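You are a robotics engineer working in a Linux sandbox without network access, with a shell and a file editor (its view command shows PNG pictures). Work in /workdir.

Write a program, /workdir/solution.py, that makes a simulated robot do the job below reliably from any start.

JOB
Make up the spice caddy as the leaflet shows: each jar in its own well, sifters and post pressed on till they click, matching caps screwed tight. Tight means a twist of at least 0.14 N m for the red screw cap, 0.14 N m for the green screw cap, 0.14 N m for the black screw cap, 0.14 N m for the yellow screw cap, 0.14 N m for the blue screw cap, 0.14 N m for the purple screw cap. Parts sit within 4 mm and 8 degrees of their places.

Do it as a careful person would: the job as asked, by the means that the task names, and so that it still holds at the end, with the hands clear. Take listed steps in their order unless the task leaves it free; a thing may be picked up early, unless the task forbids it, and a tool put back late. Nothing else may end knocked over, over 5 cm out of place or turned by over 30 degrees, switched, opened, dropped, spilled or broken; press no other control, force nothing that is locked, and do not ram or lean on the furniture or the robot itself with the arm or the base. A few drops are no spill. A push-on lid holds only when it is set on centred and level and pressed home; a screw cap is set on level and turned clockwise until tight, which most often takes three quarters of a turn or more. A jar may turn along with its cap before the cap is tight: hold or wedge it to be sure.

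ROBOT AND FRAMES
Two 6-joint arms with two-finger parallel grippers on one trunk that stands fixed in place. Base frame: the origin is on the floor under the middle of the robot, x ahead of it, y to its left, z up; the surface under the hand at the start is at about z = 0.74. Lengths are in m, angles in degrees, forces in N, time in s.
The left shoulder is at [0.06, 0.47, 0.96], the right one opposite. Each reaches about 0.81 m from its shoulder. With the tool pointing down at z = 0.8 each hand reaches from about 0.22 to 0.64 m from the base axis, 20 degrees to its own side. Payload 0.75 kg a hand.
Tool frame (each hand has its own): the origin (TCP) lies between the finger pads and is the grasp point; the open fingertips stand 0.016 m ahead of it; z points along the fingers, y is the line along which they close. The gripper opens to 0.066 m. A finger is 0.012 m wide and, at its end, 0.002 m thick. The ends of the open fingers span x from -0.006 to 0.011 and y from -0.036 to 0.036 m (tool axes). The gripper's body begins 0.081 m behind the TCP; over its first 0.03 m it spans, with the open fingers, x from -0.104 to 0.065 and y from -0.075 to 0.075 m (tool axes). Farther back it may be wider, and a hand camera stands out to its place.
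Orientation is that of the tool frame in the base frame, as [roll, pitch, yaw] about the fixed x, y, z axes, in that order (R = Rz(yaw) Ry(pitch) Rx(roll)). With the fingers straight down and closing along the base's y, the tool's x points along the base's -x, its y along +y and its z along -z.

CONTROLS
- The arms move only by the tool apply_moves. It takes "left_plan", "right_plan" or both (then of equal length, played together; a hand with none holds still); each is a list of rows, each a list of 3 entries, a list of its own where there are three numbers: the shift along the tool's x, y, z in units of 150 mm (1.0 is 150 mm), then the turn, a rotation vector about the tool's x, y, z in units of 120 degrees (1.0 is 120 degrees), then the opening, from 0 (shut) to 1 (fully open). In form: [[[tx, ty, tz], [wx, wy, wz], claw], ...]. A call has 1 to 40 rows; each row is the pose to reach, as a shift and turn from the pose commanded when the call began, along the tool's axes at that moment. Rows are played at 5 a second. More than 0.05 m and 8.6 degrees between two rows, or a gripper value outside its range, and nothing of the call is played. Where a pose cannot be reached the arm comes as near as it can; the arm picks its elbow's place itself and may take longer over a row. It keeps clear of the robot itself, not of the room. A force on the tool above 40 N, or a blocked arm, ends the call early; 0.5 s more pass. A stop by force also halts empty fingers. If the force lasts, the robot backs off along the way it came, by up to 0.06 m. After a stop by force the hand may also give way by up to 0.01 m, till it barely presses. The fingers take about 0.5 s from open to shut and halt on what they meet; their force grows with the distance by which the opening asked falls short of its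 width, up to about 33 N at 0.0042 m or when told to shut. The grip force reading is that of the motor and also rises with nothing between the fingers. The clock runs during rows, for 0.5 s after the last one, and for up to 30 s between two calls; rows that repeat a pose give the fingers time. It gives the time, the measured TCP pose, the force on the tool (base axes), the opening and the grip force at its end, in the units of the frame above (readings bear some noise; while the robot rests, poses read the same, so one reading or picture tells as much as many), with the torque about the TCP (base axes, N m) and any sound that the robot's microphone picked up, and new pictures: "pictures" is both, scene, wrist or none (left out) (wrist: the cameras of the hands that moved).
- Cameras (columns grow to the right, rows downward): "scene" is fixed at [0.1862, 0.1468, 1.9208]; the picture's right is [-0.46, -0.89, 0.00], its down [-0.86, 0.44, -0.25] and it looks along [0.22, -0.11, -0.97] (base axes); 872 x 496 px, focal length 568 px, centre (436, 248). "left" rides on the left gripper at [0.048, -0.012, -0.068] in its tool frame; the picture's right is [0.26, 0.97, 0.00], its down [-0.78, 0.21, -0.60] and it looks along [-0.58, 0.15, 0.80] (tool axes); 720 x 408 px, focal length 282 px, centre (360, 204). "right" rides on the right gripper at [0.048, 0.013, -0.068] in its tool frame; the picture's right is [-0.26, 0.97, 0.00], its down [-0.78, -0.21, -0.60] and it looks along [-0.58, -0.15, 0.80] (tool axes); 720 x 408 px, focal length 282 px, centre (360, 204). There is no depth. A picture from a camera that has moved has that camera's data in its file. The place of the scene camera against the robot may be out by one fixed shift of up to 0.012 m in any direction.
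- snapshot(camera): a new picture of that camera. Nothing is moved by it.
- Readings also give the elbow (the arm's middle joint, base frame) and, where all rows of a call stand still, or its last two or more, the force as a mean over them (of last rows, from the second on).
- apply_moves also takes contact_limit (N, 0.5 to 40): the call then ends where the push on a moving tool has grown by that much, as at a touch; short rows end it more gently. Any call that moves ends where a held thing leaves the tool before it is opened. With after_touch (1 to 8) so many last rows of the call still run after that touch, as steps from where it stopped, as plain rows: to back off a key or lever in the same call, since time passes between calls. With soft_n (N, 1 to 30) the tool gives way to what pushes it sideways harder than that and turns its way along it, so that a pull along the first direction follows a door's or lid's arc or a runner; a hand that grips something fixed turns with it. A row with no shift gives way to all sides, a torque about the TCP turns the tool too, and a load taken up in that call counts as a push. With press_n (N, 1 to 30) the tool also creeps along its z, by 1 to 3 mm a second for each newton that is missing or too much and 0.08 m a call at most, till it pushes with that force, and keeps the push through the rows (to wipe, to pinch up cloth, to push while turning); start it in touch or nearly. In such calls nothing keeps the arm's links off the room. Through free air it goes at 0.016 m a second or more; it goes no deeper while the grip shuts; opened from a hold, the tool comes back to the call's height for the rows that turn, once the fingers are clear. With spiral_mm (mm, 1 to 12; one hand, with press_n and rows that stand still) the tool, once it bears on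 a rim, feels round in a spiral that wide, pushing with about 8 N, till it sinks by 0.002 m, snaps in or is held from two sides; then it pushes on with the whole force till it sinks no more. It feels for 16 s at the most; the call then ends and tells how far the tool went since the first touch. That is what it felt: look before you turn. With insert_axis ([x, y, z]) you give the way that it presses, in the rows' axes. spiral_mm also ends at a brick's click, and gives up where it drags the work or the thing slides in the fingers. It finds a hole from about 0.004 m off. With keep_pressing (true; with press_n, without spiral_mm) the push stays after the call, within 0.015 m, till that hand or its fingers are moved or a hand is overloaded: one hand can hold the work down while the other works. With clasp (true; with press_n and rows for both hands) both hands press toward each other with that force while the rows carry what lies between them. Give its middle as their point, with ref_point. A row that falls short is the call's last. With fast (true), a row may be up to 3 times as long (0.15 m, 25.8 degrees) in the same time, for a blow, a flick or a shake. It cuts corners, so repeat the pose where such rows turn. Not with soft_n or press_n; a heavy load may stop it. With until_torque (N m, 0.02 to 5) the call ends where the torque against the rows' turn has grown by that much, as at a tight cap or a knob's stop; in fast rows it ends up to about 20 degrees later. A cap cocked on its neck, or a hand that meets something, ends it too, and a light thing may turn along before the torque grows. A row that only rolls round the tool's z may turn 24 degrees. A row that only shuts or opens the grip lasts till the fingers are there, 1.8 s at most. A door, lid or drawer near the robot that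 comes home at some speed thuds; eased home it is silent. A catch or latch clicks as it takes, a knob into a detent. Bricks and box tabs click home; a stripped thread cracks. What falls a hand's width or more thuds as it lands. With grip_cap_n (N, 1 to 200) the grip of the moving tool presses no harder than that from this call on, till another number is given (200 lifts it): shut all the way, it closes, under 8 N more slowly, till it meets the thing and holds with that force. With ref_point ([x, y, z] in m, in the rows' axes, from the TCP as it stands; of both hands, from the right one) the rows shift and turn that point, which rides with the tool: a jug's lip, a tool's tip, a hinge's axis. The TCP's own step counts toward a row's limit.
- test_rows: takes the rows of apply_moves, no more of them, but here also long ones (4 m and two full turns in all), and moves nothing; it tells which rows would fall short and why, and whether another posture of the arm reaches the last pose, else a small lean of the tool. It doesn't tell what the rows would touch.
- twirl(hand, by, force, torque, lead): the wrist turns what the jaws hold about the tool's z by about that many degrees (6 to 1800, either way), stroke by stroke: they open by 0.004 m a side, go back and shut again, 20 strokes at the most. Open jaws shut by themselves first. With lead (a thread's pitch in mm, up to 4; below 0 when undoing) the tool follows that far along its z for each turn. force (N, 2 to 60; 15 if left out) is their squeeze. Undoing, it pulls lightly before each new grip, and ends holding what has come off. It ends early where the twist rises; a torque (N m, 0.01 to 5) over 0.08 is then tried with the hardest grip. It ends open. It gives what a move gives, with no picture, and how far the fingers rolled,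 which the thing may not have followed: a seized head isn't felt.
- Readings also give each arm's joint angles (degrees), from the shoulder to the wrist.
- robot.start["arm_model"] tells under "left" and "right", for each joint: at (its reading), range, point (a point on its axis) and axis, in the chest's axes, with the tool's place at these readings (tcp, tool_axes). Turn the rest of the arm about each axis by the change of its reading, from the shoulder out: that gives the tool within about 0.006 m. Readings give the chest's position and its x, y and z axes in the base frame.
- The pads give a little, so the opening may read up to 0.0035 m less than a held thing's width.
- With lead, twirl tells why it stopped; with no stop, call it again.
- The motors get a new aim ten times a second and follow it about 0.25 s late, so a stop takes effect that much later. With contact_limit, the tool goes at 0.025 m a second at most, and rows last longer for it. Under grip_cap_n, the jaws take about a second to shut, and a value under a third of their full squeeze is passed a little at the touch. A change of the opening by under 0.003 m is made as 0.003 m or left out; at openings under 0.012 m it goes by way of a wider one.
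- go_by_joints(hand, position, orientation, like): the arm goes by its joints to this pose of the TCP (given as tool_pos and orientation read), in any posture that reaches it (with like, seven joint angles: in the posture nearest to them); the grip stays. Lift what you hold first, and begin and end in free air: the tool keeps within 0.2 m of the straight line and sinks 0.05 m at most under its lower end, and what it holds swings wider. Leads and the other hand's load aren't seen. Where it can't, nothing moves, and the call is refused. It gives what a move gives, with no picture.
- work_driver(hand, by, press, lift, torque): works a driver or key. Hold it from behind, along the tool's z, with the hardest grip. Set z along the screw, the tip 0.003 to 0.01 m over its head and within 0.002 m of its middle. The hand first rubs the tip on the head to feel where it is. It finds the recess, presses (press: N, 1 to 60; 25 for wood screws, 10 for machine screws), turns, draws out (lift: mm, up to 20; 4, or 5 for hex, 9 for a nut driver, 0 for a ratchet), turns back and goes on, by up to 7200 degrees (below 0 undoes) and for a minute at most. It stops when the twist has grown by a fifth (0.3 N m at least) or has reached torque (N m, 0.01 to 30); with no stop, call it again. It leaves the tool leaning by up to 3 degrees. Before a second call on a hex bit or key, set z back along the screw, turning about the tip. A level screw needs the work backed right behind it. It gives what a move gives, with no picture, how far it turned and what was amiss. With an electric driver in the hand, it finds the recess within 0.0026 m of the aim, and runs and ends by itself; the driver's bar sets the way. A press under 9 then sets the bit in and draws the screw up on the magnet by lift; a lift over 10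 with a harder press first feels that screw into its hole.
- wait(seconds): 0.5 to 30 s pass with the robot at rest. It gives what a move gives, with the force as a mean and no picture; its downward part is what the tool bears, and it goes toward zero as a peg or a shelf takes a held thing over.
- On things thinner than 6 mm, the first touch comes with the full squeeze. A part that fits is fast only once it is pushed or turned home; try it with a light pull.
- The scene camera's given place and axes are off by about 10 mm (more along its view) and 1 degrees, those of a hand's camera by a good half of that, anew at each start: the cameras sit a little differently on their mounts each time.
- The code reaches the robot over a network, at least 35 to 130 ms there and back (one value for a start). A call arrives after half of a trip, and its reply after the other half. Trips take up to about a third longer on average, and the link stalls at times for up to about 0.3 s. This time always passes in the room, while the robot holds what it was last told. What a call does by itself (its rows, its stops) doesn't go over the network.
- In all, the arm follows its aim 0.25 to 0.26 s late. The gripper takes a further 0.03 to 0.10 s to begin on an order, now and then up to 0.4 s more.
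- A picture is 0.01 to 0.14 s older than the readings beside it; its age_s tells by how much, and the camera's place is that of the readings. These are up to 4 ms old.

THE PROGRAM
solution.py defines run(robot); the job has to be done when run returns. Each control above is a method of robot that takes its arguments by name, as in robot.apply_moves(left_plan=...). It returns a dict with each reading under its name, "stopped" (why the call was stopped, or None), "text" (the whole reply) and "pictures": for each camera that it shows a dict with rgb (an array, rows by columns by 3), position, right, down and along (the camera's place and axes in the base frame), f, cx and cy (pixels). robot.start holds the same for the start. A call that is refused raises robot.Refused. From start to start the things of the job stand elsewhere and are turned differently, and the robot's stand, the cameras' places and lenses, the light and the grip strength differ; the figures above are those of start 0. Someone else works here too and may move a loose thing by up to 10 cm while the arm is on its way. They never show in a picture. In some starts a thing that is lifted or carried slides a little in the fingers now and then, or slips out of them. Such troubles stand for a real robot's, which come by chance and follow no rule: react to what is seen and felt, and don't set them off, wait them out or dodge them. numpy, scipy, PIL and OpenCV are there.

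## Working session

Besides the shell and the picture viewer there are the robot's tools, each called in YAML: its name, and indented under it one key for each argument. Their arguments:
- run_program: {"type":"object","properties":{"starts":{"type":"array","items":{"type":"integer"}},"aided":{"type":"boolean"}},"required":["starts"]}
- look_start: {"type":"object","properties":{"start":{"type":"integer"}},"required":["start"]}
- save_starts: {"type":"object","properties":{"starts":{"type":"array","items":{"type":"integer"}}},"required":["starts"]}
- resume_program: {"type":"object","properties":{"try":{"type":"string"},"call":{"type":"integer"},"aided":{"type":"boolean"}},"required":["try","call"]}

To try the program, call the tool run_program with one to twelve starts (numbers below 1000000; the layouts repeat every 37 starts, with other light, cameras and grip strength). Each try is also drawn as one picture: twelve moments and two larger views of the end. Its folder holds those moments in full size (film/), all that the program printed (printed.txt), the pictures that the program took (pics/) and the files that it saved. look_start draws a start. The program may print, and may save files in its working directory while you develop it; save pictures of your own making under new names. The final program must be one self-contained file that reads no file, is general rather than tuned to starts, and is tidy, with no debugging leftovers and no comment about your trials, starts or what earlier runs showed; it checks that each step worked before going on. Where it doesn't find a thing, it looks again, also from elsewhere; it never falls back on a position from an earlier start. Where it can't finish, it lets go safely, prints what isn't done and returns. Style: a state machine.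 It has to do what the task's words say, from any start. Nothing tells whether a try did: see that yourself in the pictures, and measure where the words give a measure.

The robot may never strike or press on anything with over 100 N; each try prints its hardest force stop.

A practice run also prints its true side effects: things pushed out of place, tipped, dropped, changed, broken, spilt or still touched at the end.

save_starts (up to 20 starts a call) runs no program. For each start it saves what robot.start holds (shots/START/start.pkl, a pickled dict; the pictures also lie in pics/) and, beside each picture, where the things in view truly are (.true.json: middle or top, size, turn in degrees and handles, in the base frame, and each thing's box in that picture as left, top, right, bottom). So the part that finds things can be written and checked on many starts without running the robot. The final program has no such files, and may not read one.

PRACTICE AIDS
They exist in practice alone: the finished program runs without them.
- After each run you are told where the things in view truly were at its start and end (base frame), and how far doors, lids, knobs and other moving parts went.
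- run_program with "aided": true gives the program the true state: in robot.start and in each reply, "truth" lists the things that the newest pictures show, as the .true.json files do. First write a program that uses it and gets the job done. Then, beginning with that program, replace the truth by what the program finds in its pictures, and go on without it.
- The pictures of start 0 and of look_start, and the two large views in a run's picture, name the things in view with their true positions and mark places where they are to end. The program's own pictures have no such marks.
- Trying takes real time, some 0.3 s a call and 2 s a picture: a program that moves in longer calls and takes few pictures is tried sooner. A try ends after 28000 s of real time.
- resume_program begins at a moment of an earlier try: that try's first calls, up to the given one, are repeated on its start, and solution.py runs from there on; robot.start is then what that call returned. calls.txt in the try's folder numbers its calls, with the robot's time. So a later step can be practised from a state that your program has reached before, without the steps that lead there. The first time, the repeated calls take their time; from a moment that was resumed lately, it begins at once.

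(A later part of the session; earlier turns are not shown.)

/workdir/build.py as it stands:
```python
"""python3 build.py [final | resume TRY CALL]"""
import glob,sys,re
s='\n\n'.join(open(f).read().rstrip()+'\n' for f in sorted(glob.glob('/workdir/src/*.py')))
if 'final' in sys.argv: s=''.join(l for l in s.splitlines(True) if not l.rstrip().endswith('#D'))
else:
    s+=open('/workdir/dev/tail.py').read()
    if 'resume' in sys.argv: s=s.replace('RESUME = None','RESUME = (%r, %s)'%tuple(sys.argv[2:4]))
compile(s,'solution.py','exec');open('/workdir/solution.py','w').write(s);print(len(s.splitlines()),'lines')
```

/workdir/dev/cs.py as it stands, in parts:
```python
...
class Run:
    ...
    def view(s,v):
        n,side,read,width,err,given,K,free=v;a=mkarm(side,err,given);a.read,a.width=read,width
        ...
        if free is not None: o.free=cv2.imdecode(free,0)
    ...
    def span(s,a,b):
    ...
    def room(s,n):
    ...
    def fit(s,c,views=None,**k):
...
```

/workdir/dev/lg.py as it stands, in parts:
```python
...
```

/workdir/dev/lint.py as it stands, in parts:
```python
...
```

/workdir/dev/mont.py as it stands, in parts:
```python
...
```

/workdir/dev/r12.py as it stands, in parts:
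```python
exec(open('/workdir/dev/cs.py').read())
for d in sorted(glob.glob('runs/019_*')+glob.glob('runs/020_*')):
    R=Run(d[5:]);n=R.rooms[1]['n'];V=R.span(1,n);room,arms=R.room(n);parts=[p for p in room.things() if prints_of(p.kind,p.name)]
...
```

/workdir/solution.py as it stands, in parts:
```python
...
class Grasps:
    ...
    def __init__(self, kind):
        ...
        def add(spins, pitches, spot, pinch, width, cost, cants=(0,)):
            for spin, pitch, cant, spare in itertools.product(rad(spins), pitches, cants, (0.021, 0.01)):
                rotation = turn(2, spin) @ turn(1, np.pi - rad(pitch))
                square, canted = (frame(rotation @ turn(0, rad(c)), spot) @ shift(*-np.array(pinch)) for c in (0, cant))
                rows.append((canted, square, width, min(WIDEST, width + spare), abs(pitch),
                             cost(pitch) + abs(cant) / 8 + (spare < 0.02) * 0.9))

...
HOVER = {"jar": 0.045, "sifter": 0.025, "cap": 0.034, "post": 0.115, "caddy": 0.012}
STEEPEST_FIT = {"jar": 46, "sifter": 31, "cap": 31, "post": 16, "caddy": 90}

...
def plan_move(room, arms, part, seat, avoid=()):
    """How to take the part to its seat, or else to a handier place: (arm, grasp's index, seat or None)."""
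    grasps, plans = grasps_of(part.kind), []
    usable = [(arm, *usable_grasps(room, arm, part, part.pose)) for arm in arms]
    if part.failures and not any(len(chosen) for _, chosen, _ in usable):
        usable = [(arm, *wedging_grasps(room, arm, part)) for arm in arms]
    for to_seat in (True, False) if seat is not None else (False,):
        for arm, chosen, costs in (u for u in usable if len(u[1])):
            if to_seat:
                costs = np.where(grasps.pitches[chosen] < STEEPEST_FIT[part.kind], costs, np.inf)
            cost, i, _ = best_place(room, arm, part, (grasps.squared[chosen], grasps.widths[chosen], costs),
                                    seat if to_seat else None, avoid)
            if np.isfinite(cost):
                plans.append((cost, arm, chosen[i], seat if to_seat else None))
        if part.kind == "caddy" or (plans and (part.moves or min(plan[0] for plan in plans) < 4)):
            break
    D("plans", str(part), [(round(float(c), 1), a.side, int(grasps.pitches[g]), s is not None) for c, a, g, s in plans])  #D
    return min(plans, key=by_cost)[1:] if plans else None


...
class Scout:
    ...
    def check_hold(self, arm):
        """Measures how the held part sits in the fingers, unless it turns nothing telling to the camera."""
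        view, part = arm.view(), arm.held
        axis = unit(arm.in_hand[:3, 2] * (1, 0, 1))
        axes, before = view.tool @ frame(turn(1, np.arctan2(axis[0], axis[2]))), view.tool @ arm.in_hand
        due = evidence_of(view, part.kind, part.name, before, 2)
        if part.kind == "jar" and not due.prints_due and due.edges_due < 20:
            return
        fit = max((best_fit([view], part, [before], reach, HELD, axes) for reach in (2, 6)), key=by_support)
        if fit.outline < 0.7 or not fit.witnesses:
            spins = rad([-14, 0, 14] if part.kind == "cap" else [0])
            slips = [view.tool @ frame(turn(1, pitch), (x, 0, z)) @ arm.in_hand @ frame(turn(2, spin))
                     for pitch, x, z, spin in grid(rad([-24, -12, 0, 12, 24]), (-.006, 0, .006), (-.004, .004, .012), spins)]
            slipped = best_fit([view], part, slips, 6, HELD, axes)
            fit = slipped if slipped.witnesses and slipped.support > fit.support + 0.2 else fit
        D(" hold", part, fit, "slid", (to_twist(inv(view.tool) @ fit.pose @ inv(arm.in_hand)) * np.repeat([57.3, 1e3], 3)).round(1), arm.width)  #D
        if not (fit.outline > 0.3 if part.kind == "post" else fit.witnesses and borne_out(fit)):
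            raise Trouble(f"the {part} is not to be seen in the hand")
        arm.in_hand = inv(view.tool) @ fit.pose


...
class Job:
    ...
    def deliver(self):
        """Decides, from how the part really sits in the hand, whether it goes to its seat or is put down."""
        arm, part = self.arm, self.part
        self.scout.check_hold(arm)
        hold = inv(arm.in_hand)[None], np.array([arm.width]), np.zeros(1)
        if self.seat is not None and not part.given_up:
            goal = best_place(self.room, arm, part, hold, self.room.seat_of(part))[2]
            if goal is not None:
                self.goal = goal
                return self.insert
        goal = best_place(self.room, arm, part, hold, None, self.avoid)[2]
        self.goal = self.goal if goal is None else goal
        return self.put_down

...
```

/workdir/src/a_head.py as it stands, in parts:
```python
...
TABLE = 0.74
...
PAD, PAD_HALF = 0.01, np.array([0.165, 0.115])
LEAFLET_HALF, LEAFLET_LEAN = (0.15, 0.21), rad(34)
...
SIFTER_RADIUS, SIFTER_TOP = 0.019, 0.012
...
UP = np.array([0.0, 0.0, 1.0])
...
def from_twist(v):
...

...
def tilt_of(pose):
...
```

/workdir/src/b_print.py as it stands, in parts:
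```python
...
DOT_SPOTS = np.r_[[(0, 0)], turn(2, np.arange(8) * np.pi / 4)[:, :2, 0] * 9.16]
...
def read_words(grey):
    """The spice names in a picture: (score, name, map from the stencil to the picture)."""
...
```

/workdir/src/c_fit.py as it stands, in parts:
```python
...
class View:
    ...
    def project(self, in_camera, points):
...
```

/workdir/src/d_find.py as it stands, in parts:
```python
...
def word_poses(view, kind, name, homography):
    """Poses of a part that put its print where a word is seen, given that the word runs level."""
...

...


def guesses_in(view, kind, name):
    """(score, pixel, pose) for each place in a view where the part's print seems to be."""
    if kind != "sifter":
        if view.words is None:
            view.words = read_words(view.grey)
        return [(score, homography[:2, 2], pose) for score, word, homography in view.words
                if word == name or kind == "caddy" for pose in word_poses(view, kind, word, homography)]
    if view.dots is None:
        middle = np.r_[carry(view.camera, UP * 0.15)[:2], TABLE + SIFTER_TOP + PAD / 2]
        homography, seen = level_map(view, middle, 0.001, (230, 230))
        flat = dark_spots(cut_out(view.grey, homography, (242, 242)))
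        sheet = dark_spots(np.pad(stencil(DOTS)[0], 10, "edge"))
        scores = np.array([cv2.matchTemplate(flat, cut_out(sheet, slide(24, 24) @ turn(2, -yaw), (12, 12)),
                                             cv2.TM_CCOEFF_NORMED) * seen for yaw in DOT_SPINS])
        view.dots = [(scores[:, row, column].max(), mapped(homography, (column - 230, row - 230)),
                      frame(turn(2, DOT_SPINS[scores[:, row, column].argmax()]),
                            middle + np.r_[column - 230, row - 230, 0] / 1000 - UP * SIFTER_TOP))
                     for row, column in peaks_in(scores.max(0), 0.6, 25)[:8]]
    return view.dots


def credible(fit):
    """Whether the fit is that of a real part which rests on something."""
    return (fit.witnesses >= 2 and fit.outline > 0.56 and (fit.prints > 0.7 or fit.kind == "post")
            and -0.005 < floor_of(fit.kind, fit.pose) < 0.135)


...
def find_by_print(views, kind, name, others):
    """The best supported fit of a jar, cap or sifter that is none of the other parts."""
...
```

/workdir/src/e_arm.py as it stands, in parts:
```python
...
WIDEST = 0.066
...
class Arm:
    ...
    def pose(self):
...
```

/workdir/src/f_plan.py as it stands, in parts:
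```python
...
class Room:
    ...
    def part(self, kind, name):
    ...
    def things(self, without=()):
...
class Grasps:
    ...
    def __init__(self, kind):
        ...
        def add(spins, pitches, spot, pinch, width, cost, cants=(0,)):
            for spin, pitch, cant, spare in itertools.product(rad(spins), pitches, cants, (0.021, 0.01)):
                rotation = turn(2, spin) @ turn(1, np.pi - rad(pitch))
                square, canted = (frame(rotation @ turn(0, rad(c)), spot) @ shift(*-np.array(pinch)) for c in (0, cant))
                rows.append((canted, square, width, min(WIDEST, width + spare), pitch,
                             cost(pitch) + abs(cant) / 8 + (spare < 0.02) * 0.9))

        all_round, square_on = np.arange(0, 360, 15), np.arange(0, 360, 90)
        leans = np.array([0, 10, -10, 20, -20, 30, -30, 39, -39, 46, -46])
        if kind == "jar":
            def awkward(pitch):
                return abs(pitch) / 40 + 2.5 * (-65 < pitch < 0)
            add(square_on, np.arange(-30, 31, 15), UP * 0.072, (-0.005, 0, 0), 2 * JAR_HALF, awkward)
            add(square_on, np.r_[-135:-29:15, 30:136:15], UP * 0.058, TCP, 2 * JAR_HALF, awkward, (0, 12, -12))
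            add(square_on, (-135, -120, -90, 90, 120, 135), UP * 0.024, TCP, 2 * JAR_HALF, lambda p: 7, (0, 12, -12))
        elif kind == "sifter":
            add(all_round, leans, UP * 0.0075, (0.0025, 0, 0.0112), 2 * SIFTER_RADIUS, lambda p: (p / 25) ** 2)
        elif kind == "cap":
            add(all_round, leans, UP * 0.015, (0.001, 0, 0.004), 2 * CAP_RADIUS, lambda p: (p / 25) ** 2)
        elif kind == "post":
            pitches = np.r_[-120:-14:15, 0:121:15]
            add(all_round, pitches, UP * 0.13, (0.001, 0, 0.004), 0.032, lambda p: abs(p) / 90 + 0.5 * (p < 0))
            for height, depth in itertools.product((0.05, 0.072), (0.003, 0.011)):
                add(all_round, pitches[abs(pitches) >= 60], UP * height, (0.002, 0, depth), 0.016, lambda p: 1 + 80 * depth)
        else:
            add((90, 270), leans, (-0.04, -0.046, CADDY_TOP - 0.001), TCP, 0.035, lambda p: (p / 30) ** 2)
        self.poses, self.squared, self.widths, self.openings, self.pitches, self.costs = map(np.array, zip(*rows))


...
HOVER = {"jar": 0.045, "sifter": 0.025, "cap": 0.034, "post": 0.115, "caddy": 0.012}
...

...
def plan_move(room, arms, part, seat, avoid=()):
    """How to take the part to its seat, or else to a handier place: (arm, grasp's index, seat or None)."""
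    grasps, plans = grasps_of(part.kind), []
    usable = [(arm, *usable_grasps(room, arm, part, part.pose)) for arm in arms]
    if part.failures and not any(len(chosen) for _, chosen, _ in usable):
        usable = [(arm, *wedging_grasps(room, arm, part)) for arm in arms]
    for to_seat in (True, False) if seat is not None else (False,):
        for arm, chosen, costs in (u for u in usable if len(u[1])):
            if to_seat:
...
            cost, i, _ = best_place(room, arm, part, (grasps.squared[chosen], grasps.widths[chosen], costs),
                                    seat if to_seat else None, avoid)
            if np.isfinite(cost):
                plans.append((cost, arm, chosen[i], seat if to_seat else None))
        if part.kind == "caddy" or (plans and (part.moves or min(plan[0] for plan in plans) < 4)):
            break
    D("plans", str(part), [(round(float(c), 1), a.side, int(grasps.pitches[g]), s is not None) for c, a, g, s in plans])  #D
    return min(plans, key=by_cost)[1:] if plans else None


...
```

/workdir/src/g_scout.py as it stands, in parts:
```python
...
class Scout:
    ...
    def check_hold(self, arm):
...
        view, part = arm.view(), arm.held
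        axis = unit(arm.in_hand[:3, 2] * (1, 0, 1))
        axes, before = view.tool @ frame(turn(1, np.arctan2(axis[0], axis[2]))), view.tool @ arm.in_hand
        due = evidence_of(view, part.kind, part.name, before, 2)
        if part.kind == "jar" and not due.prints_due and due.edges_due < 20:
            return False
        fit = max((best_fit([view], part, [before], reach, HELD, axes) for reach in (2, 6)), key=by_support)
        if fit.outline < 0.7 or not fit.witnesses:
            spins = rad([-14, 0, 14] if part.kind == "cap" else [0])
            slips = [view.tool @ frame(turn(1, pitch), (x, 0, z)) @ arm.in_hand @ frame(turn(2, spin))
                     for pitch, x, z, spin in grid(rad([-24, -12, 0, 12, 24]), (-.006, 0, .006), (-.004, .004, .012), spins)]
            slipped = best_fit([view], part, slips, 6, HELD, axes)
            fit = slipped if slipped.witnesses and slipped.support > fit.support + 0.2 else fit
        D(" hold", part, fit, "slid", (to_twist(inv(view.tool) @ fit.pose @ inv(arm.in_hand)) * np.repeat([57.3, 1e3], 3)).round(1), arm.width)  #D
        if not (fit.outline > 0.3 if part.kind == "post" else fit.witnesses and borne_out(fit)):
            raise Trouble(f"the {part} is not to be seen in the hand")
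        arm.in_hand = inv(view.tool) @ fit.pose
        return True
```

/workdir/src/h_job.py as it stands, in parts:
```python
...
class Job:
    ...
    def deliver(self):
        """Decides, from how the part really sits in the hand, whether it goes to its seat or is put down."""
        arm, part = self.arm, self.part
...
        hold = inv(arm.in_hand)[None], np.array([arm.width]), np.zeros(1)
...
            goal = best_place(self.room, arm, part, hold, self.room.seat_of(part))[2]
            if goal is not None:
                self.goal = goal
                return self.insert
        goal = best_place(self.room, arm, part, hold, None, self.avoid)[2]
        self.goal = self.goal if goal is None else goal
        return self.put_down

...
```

```bash
cd /workdir && grep -n "DOT_SPOTS =\|DOT_SPINS =" -A1 src/b_print.py; grep -n "def dark_spots" -A6 src/b_print.py; python3 - <<'EOF'
from dev.ed import *
sub('a',"TABLE_WIDTH = 1.2\n","TABLE_WIDTH = 1.204\n")
sub('f',"min(WIDEST, width + spare), abs(pitch),","min(WIDEST, width + spare), pitch,")
sub('f','''STEEPEST_FIT = {"jar": 46, "sifter": 31, "cap": 31, "post": 16, "caddy": 90}''','''FITTING_PITCHES = {"jar": (0, 45), "sifter": (-30, 30), "cap": (-30, 30), "post": (-15, 15), "caddy": (-90, 90)}''')
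sub('f',"""                costs = np.where(grasps.pitches[chosen] < STEEPEST_FIT[part.kind], costs, np.inf)
""","""                pitches = grasps.pitches[chosen]
                costs = np.where(pitches == np.clip(pitches, *FITTING_PITCHES[part.kind]), costs, np.inf)
""")
sub('g','''"""Measures how the held part sits in the fingers, unless it turns nothing telling to the camera."""''','''"""Measures how the held part sits in the fingers; gives False for a jar that hides its labels."""''')
sub('g',"""due.edges_due < 20:
            return
""","""due.edges_due < 20:
            return False
""")
sub('g',"""        arm.in_hand = inv(view.tool) @ fit.pose
""","""        arm.in_hand = inv(view.tool) @ fit.pose
        return True
""")
sub('h',"""        self.scout.check_hold(arm)
        hold = inv""","""        measured = self.scout.check_hold(arm)
        hold = inv""")
sub('h',"if self.seat is not None and not part.given_up:","if measured and self.seat is not None and not part.given_up:")
sub('d','''def guesses_in(view, kind, name):''','''def sifter_guesses(view):
    """(score, pixel, pose) for each dark spot that eight others surround evenly, at whatever slant."""
    dark = cv2.morphologyEx(np.log(cv2.GaussianBlur(view.grey, (3, 3), 0.5) + 0.004), cv2.MORPH_BLACKHAT, np.ones((13, 13)))
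    cores = np.uint8(dark > np.maximum(0.35, 0.5 * cv2.dilate(dark, np.ones((5, 5)))))
    _, _, stats, spots = cv2.connectedComponentsWithStats(cores, connectivity=4)
    spots, guesses = spots[(stats[:, 4] > 2) & (stats[:, 2:4].max(1) < 24)], []
    for middle in spots if len(spots) > 8 else ():
        ring = (spots - middle)[np.argsort(norm(spots - middle, axis=1))[1:9]]
        round_ring = ring @ np.linalg.cholesky(inv(ring.T @ ring / 4 + 0.01 * np.eye(2))) @ (1, -1j)
        order = np.argsort(np.angle(round_ring))
        score = abs(np.fft.fft(round_ring[order])[1]) / 8
        if score > 0.99:
            holes = np.c_[DOT_SPOTS / 1000, np.full(9, SIFTER_TOP)]
            _, turns, origins, _ = cv2.solvePnPGeneric(holes, np.r_[[middle], middle + ring[order]], view.lens, None,
                                                       flags=cv2.SOLVEPNP_IPPE)
            poses = [view.camera @ from_twist(np.r_[spin, origin].ravel()) for spin, origin in zip(turns, origins)]
            guesses += [(pose[2, 2] + ring.std() / 10, middle, pose) for pose in poses if np.isfinite(pose).all()]
    return guesses


def guesses_in(view, kind, name):''')
EOF
cat > dev/r13.py <<'EOF'
exec(open('/workdir/dev/cs.py').read())
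for d in sorted(glob.glob('runs/018_*')[:4]+glob.glob('runs/019_*')+glob.glob('runs/020_*')):
    R=Run(d[5:]);n=R.rooms[1]['n'];V=R.span(1,n);room,arms=R.room(n)
    P=[p.centre if p.pose is not None else np.array([.674,-.233,.755]) for p in room.loose if p.kind=='sifter'];o=[]
    for f in (lambda v:guesses_in(v,'sifter',''),sifter_guesses):
        t=time.time();cnt=np.zeros(6,int);fa=0
        for v in V:
            px=v.project(inv(v.camera),np.array(P)+UP*.006);g=np.array([x[1] for x in f(v)]).reshape(-1,2);dd=norm(g[:,None]-px,axis=2)<9;cnt+=dd.any(0);fa+=(~dd.any(1)).sum()
        o+=[cnt,fa,'%.1fs'%(time.time()-t)]
    print(d[-3:],*o)
EOF
python3 dev/r13.py
```

```text
24:DOTS, DOT_RADIUS, DOT_SPINS = "DOTS", 1.9, rad(np.arange(0, 45, 7.5))
25:DOT_SPOTS = np.r_[[(0, 0)], turn(2, np.arange(8) * np.pi / 4)[:, :2, 0] * 9.16]
26-
84:def dark_spots(image):
85-    """How much darker than their surroundings small spots are, whatever the shading; softened."""
86-    around = cv2.morphologyEx(image, cv2.MORPH_CLOSE, cv2.getStructuringElement(cv2.MORPH_ELLIPSE, (7, 7)))
87-    return cv2.GaussianBlur(np.minimum(1 - image / (around + 1e-6), 0.6), (0, 0), 0.8)
88-
89-
90-def middle_of(image, half):
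100 [5 6 5 3 5 5] 0 1.1s [ 5  5  5 10  5  6] 0 0.5s
101 [ 5  7  5  3  4 10] 0 0.9s [ 7  7 16  4  4 10] 0 0.8s
104 [7 4 6 8 7 5] 0 0.8s [6 3 6 8 7 7] 0 1.8s
105 [5 3 6 6 7 0] 5 0.9s [9 4 5 4 5 0] 18 0.8s
107 [ 6  6  6  7  5 10] 0 0.8s [6 7 9 8 8 9] 0 0.5s
108 [ 8  7  7 10  8  5] 0 0.9s [10  6 10 12  8  7] 2 0.6s
109 [ 4  4  3 11  3  3] 0 0.9s [ 8  5  6 14  5  4] 0 1.1s
110 [ 5 10  8  7  1  4] 0 0.9s [ 7 10 10  4  4  4] 0 0.6s
111 [10  5  4  4  8  1] 0 0.9s [14  6  6 10 12  4] 0 0.4s
112 [3 8 5 7 9 5] 0 0.9s [ 6 13  9 10 11  5] 0 0.5s
113 [7 5 8 7 4 7] 0 1.0s [ 9  5 11  6  4  9] 0 1.3s
114 [ 7  7  6  5  6 10] 0 1.0s [13  8  6  7  7 10] 4 0.5s
115 [7 5 6 6 2 1] 0 0.9s [10  6 12  9  3  1] 0 0.8s
116 [10  9  6  6  7  4] 0 1.0s [9 8 6 7 9 6] 0 0.7s
117 [4 5 5 8 6 9] 0 1.1s [ 5  5  7  9  6 13] 0 0.6s
118 [5 3 8 4 8 0] 0 1.1s [ 8  8 11  6 13  5] 0 0.6s
119 [5 8 7 4 8 6] 0 1.0s [6 5 9 7 9 7] 0 0.6s
120 [5 3 2 7 4 2] 0 1.1s [7 9 4 7 8 5] 0 0.9s
121 [ 5  7 11 11  6  4] 0 1.0s [ 6  7 12 13  8  8] 0 0.6s
122 [3 7 5 4 9 2] 0 0.9s [4 8 6 6 7 4] 0 0.5s
```

```bash
cd /workdir && python3 - <<'EOF'
from dev.ed import *
cut('d','''    if kind != "sifter":
        if view.words''','''def credible''','''    if kind == "sifter":
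        view.dots = sifter_guesses(view) if view.dots is None else view.dots
        return view.dots
    view.words = read_words(view.grey) if view.words is None else view.words
    return [(score, homography[:2, 2], pose) for score, word, homography in view.words
            if word == name or kind == "caddy" for pose in word_poses(view, kind, word, homography)]


''')
EOF
cat > dev/r13.py <<'EOF'
exec(open('/workdir/dev/cs.py').read())
for d in sorted(glob.glob('runs/018_*')+glob.glob('runs/019_*')+glob.glob('runs/020_*')):
    R=Run(d[5:]);n=R.rooms[1]['n'];V=R.span(1,n);room,arms=R.room(n);o=[];t=time.time()
    S=[p for p in room.loose if p.kind=='sifter']
    for p in S: p.pose=None
    T=[x for x in R.replies[n-1]['truth'] if x['name']=='sifter']
    for p in S:
        f=find_by_print(V,'sifter',p.name,[q for q in room.things() if q.kind!='leaflet'])
        if not f: o.append('MISSING');continue
        p.pose=f.pose;x=min(T,key=lambda x:norm(x['centre']-p.centre));e=norm(x['centre']-p.centre)
        o.append('o%.2f w%d t%d'%(f.outline,f.witnesses,tilt_of(f.pose))+('/%d'%x['tilt'] if e<.02 else ''))
    print(d[-3:],*o,'%.1fs'%(time.time()-t),sep=' | ')
EOF
python3 dev/r13.py
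```

```text
100 | o0.92 w7 t0/0 | o0.90 w10 t0/0 | o0.84 w12 t0/0 | o0.92 w7 t0/0 | o0.83 w7 t0 | o0.87 w13 t21/21 | 1.6s
101 | o0.84 w18 t24/24 | o0.86 w8 t0/0 | o0.85 w10 t0/0 | o0.83 w12 t0/0 | o0.92 w7 t0/0 | o0.88 w7 t0 | 1.7s
102 | o0.89 w11 t0 | o0.85 w6 t0/0 | o0.84 w8 t0/0 | o0.94 w11 t17/17 | o0.89 w6 t0/0 | o0.91 w9 t0/0 | 2.1sTraceback (most recent call last):
  File "/workdir/dev/r13.py", line 3, in <module>
    R=Run(d[5:]);n=R.rooms[1]['n'];V=R.span(1,n);room,arms=R.room(n);o=[];t=time.time()
                                     ~~~~~~^^^^^
  File "<string>", line 33, in span
KeyError: 'right'
```

```bash
cd /workdir && sed -i "s#glob.glob('runs/018_\*')#glob.glob('runs/018_*[45]')#" dev/r13.py && python3 dev/r13.py
```

```text
104 | o0.88 w8 t0/0 | o0.78 w14 t0/0 | o0.89 w7 t0/0 | o0.91 w9 t0 | o0.85 w10 t0/0 | o0.91 w11 t0/0 | 2.8s
105 | o0.84 w8 t0/0 | o0.90 w9 t0 | o0.83 w8 t0/0 | o0.83 w8 t0/0 | o0.78 w9 t0/0 | o0.81 w10 t0/0 | 1.5s
107 | o0.89 w12 t0/0 | o0.87 w10 t0 | o0.88 w14 t0/0 | o0.85 w7 t0/0 | o0.87 w10 t0/0 | o0.80 w9 t0/0 | 1.4s
108 | o0.82 w15 t0/0 | o0.85 w11 t0 | o0.91 w12 t0/0 | o0.86 w13 t0/0 | o0.91 w10 t0/0 | o0.89 w9 t1/0 | 1.6s
109 | o0.81 w16 t0/0 | o0.89 w8 t0/0 | o0.87 w7 t1/0 | o0.89 w11 t0/0 | o0.90 w7 t0/0 | o0.88 w6 t2 | 2.0s
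110 | o0.76 w12 t1/0 | o0.83 w10 t0/0 | o0.86 w15 t0 | o0.87 w15 t0/0 | o0.77 w5 t1/0 | o0.79 w7 t30/27 | 1.7s
111 | o0.90 w13 t1/0 | o0.90 w10 t0/0 | o0.91 w9 t0/0 | o0.88 w15 t0 | o0.88 w6 t0/0 | o0.89 w11 t0/0 | 1.5s
112 | o0.83 w14 t0/0 | o0.89 w11 t0/0 | o0.78 w15 t0/0 | o0.88 w7 t0/0 | o0.85 w14 t0/0 | o0.88 w8 t24 | 1.9s
113 | o0.83 w11 t0/0 | o0.87 w15 t0 | o0.89 w9 t0/0 | o0.86 w8 t0/0 | o0.82 w8 t1/0 | o0.89 w12 t0/0 | 2.3s
114 | o0.89 w13 t0/0 | o0.89 w13 t0/0 | o0.85 w11 t0 | o0.81 w7 t0/0 | o0.84 w6 t0/0 | o0.86 w12 t0/0 | 1.8s
115 | o0.85 w9 t0/0 | o0.88 w14 t0/0 | o0.91 w8 t1 | o0.88 w9 t0/0 | o0.87 w17 t0/0 | o0.93 w6 t23/23 | 1.8s
116 | o0.87 w15 t0/0 | o0.67 w11 t0 | o0.85 w10 t0/0 | o0.83 w12 t1/0 | o0.90 w11 t0/0 | o0.90 w8 t19/19 | 1.8s
117 | o0.86 w13 t0/0 | o0.90 w6 t0 | o0.78 w10 t0/0 | o0.87 w12 t0/0 | o0.88 w9 t0/0 | o0.93 w9 t0/0 | 1.5s
118 | o0.86 w17 t0/0 | o0.92 w9 t0/0 | o0.92 w11 t0/0 | o0.88 w11 t0/0 | o0.89 w16 t0/0 | o0.93 w11 t30 | 1.9s
119 | o0.86 w8 t0/0 | o0.90 w7 t0/0 | o0.91 w8 t0 | o0.79 w15 t0/0 | o0.91 w10 t0/0 | o0.90 w10 t0/0 | 1.6s
120 | o0.90 w9 t0/0 | o0.91 w10 t24/24 | o0.85 w7 t0/0 | o0.93 w7 t0 | o0.85 w11 t0/0 | o0.88 w9 t0/0 | 1.8s
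121 | o0.86 w16 t0/0 | o0.82 w7 t0/0 | o0.87 w7 t0/0 | o0.88 w13 t0/0 | o0.91 w15 t20 | o0.85 w10 t1/0 | 1.6s
122 | o0.82 w12 t0 | o0.90 w13 t0/0 | o0.88 w10 t0/0 | o0.90 w10 t0/0 | o0.88 w7 t1/0 | o0.85 w8 t0/0 | 1.4s
```

```bash
cd /workdir; python3 dev/lg.py 020_start121 1578 1600 | cut -c1-150; python3 dev/lg.py 020_start121 1593 1597 r; echo; python3 dev/lg.py 019_start113 140 158 | cut -c1-150; echo; python3 dev/lg.py 020_start118 1330 1368 | cut -c1-150; echo; python3 dev/lg.py 020_start119 1196 1218 | cut -c1-150; grep -h "plans post" runs/020*/log.txt | grep False
```

```text
1580 creep 14.3/0.6 3.6/2.6 -0.5/4.0 -0.7/2.9 [-1. -1. 4.]
1585 update post p0.0/0.0 o0.89/80 w1 [0.4468 0.439 0.8223] t1.3 #227 moved [ 0.9 -0.2 0. ]
1585 plans post [(0.3, 'left', 0, True)]
1590 update post p0.0/0.0 o0.82/245 w2 [0.449 0.4369 0.8217] t0.3 #228 moved [ 3.4 -3.5 -0.6]
1595 creep 29.9/0.5 10.4/0.6 3.6/0.6 -0.2/0.7 [1. 0. 2.]
1596 grip 0.0304
1597 !! None stopped in row 4 (left hand): the held thing left the tool; the commanded pose is now the measured one
1597 TROUBLE post stopped in row 4 (left hand): the held thing left the tool; the commanded pose is now the measured one
1593 [4.9, 13.6, 105.2, -0.6, 62.1, -28.6] [0.4471, 0.4383, 0.8936] [1, 0, 3] 0.08 0.0529
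1594 [4.9, 14.1, 105.9, -0.6, 60.9, -28.6] [0.4464, 0.4383, 0.8869] [1, 0, 2] 0.02 0.0529
1595 [4.9, 14.5, 106.1, -0.6, 60.1, -28.6] [0.4475, 0.4386, 0.8831] [1, 0, 2] -0.07 0.0529
1596 [4.9, 14.5, 106.1, -0.7, 60.0, -28.6] [0.4475, 0.4387, 0.8828] [-1, 1, 4] 0.0 0.0304
1597 [4.9, 12.0, 104.1, -0.6, 64.2, -28.6] [0.4479, 0.4383, 0.9093] [-1, 0, 0] 0.03 0.0

144 update post p0.0/0.0 o0.82/133 w2 [0.4554 0.2312 0.7537] t90.3 #10 moved [ 1.2 -0.6 -2.2]
153 creep 32.7/0.5 13.3/0.5 4.6/0.8 2.5/1.9 1.3/0.9 0.2/1.9 0.0/1.3 0.1/0.7 [-1. 1. 3.]
154 grip 0.0302
156 hold post p0.0/0.0 o0.84/36 w1 [0.4565 0.2306 0.7757] t86.7 #12 slid [ 1. -3.9 -0.4 0.6 0.5 0.9] 0.0302
157 !! None stopped in row 6 (left hand): the held thing left the tool; the commanded pose is now the measured one
157 TROUBLE post stopped in row 6 (left hand): the held thing left the tool; the commanded pose is now the measured one

1334 update thyme cap p1.5/1.5 o0.66/77 w2 [0.3534 0.1337 0.847 ] t2.1 err[-3 -2 0] tt0 #200 moved [-1.4 0.2 -0.4]
1334 screwed thyme cap aside 1.9 high -4.9 tilt 2.1
1334 plans post [(8.8, 'left', 60, False)]
1338 update post p0.0/0.0 o0.71/217 w2 [0.3417 0.5865 0.7548] t90.7 #201 moved [ 1.5 2. -0.6]
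1345 creep 32.4/1.9 16.2/1.7 8.2/1.8 5.4/1.5 5.1/1.6 5.0/1.7 [-12. -11. 21.]
1345 TROUBLE post the fingers did not get round the post
1350 plans post [(9.0, 'left', 60, False)]
1355 update post p0.0/0.0 o0.60/211 w2 [0.3405 0.5853 0.7542] t87.4 #202 moved [-1.5 -0.5 -4.7]
1361 creep 30.0/1.8 15.1/2.7 6.9/2.0 3.4/1.0 0.3/0.6 [-3. -1. 3.]
1362 grip 0.0163
1364 hold post p0.0/0.0 o0.79/23 w1 [0.3418 0.5854 0.7794] t91.3 #203 slid [-1. 3.4 -0.2 -0.4 0.6 0.4] 0.0163
1364 route margin 0.0028 True 18 [0.015 0.028] [[0.36, 0.59, 0.79], [0.44, 0.37, 0.83]]
1366 hold post p0.0/0.0 o0.70/23 w1 [0.4357 0.3573 0.8519] t5.8 #205 slid [ 0.8 1.9 0.6 -0.6 -0.5 -0.6] 0.0163

1197 creep 3.1/1.8 0.1/1.3 [ 2. -3. -2.]
1198 grip 0.0443
1200 !! None stopped in row 24 (left hand): the torque grew by the amount asked; the commanded pose is now the measured one
1201 twist 66.9 0.9 0.1 0.0443
1202 twist 68.4 0.7 0.11 0.0443
1203 twist 69.2 1.2 0.21 0.0443
1204 twist 69.9 1.8 0.58 0.0443
1208 update pepper cap p0.0/1.0 o0.00/0 w0 [0.3935 0.0905 0.8479] t0.0 err[ 3 -3 1] tt0 #216 moved [0. 0. 0.]
1208 TROUBLE pepper cap the pepper cap is not to be seen on its jar
1216 update pepper cap p2.0/2.0 o0.69/93 w2 [0.3927 0.0909 0.847 ] t1.4 err[ 2 -3 0] tt0 #217 moved [-0.9 0. -0.9]
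1216 check pepper cap aside 0.7 high -5.5 tilt 1.4 True
1405 1923 plans post [(5.7, 'left', 60, False)]
135 289 plans post [(11.4, 'left', 60, False)]
1395 1936 plans post [(4.1, 'left', 45, False)]
1334 1898 plans post [(8.8, 'left', 60, False)]
1350 1919 plans post [(9.0, 'left', 60, False)]
1448 2078 plans post [(4.8, 'left', 45, False)]
1509 2047 plans post [(9.6, 'left', 60, False)]
604 862 plans post [(11.5, 'left', 105, False)]
1555 2287 plans post [(4.9, 'left', 45, False)]
1609 2366 plans post [(6.7, 'left', 60, False)]
1392 1989 plans post [(7.8, 'left', 90, False)]
1418 2024 plans post [(4.2, 'left', 45, False)]
```

```bash
cd /workdir && python3 build.py && python3 dev/lint.py; wc -l src/*.py solution.py; ls
```

```text
2404 lines
unused []
long lines 25
   159 src/a_head.py
   188 src/b_print.py
   394 src/c_fit.py
   223 src/d_find.py
   219 src/e_arm.py
   456 src/f_plan.py
   232 src/g_scout.py
   436 src/h_job.py
  2404 solution.py
  4711 total
build.py
dev
pics
runs
shots
solution.py
src
start0
v
```

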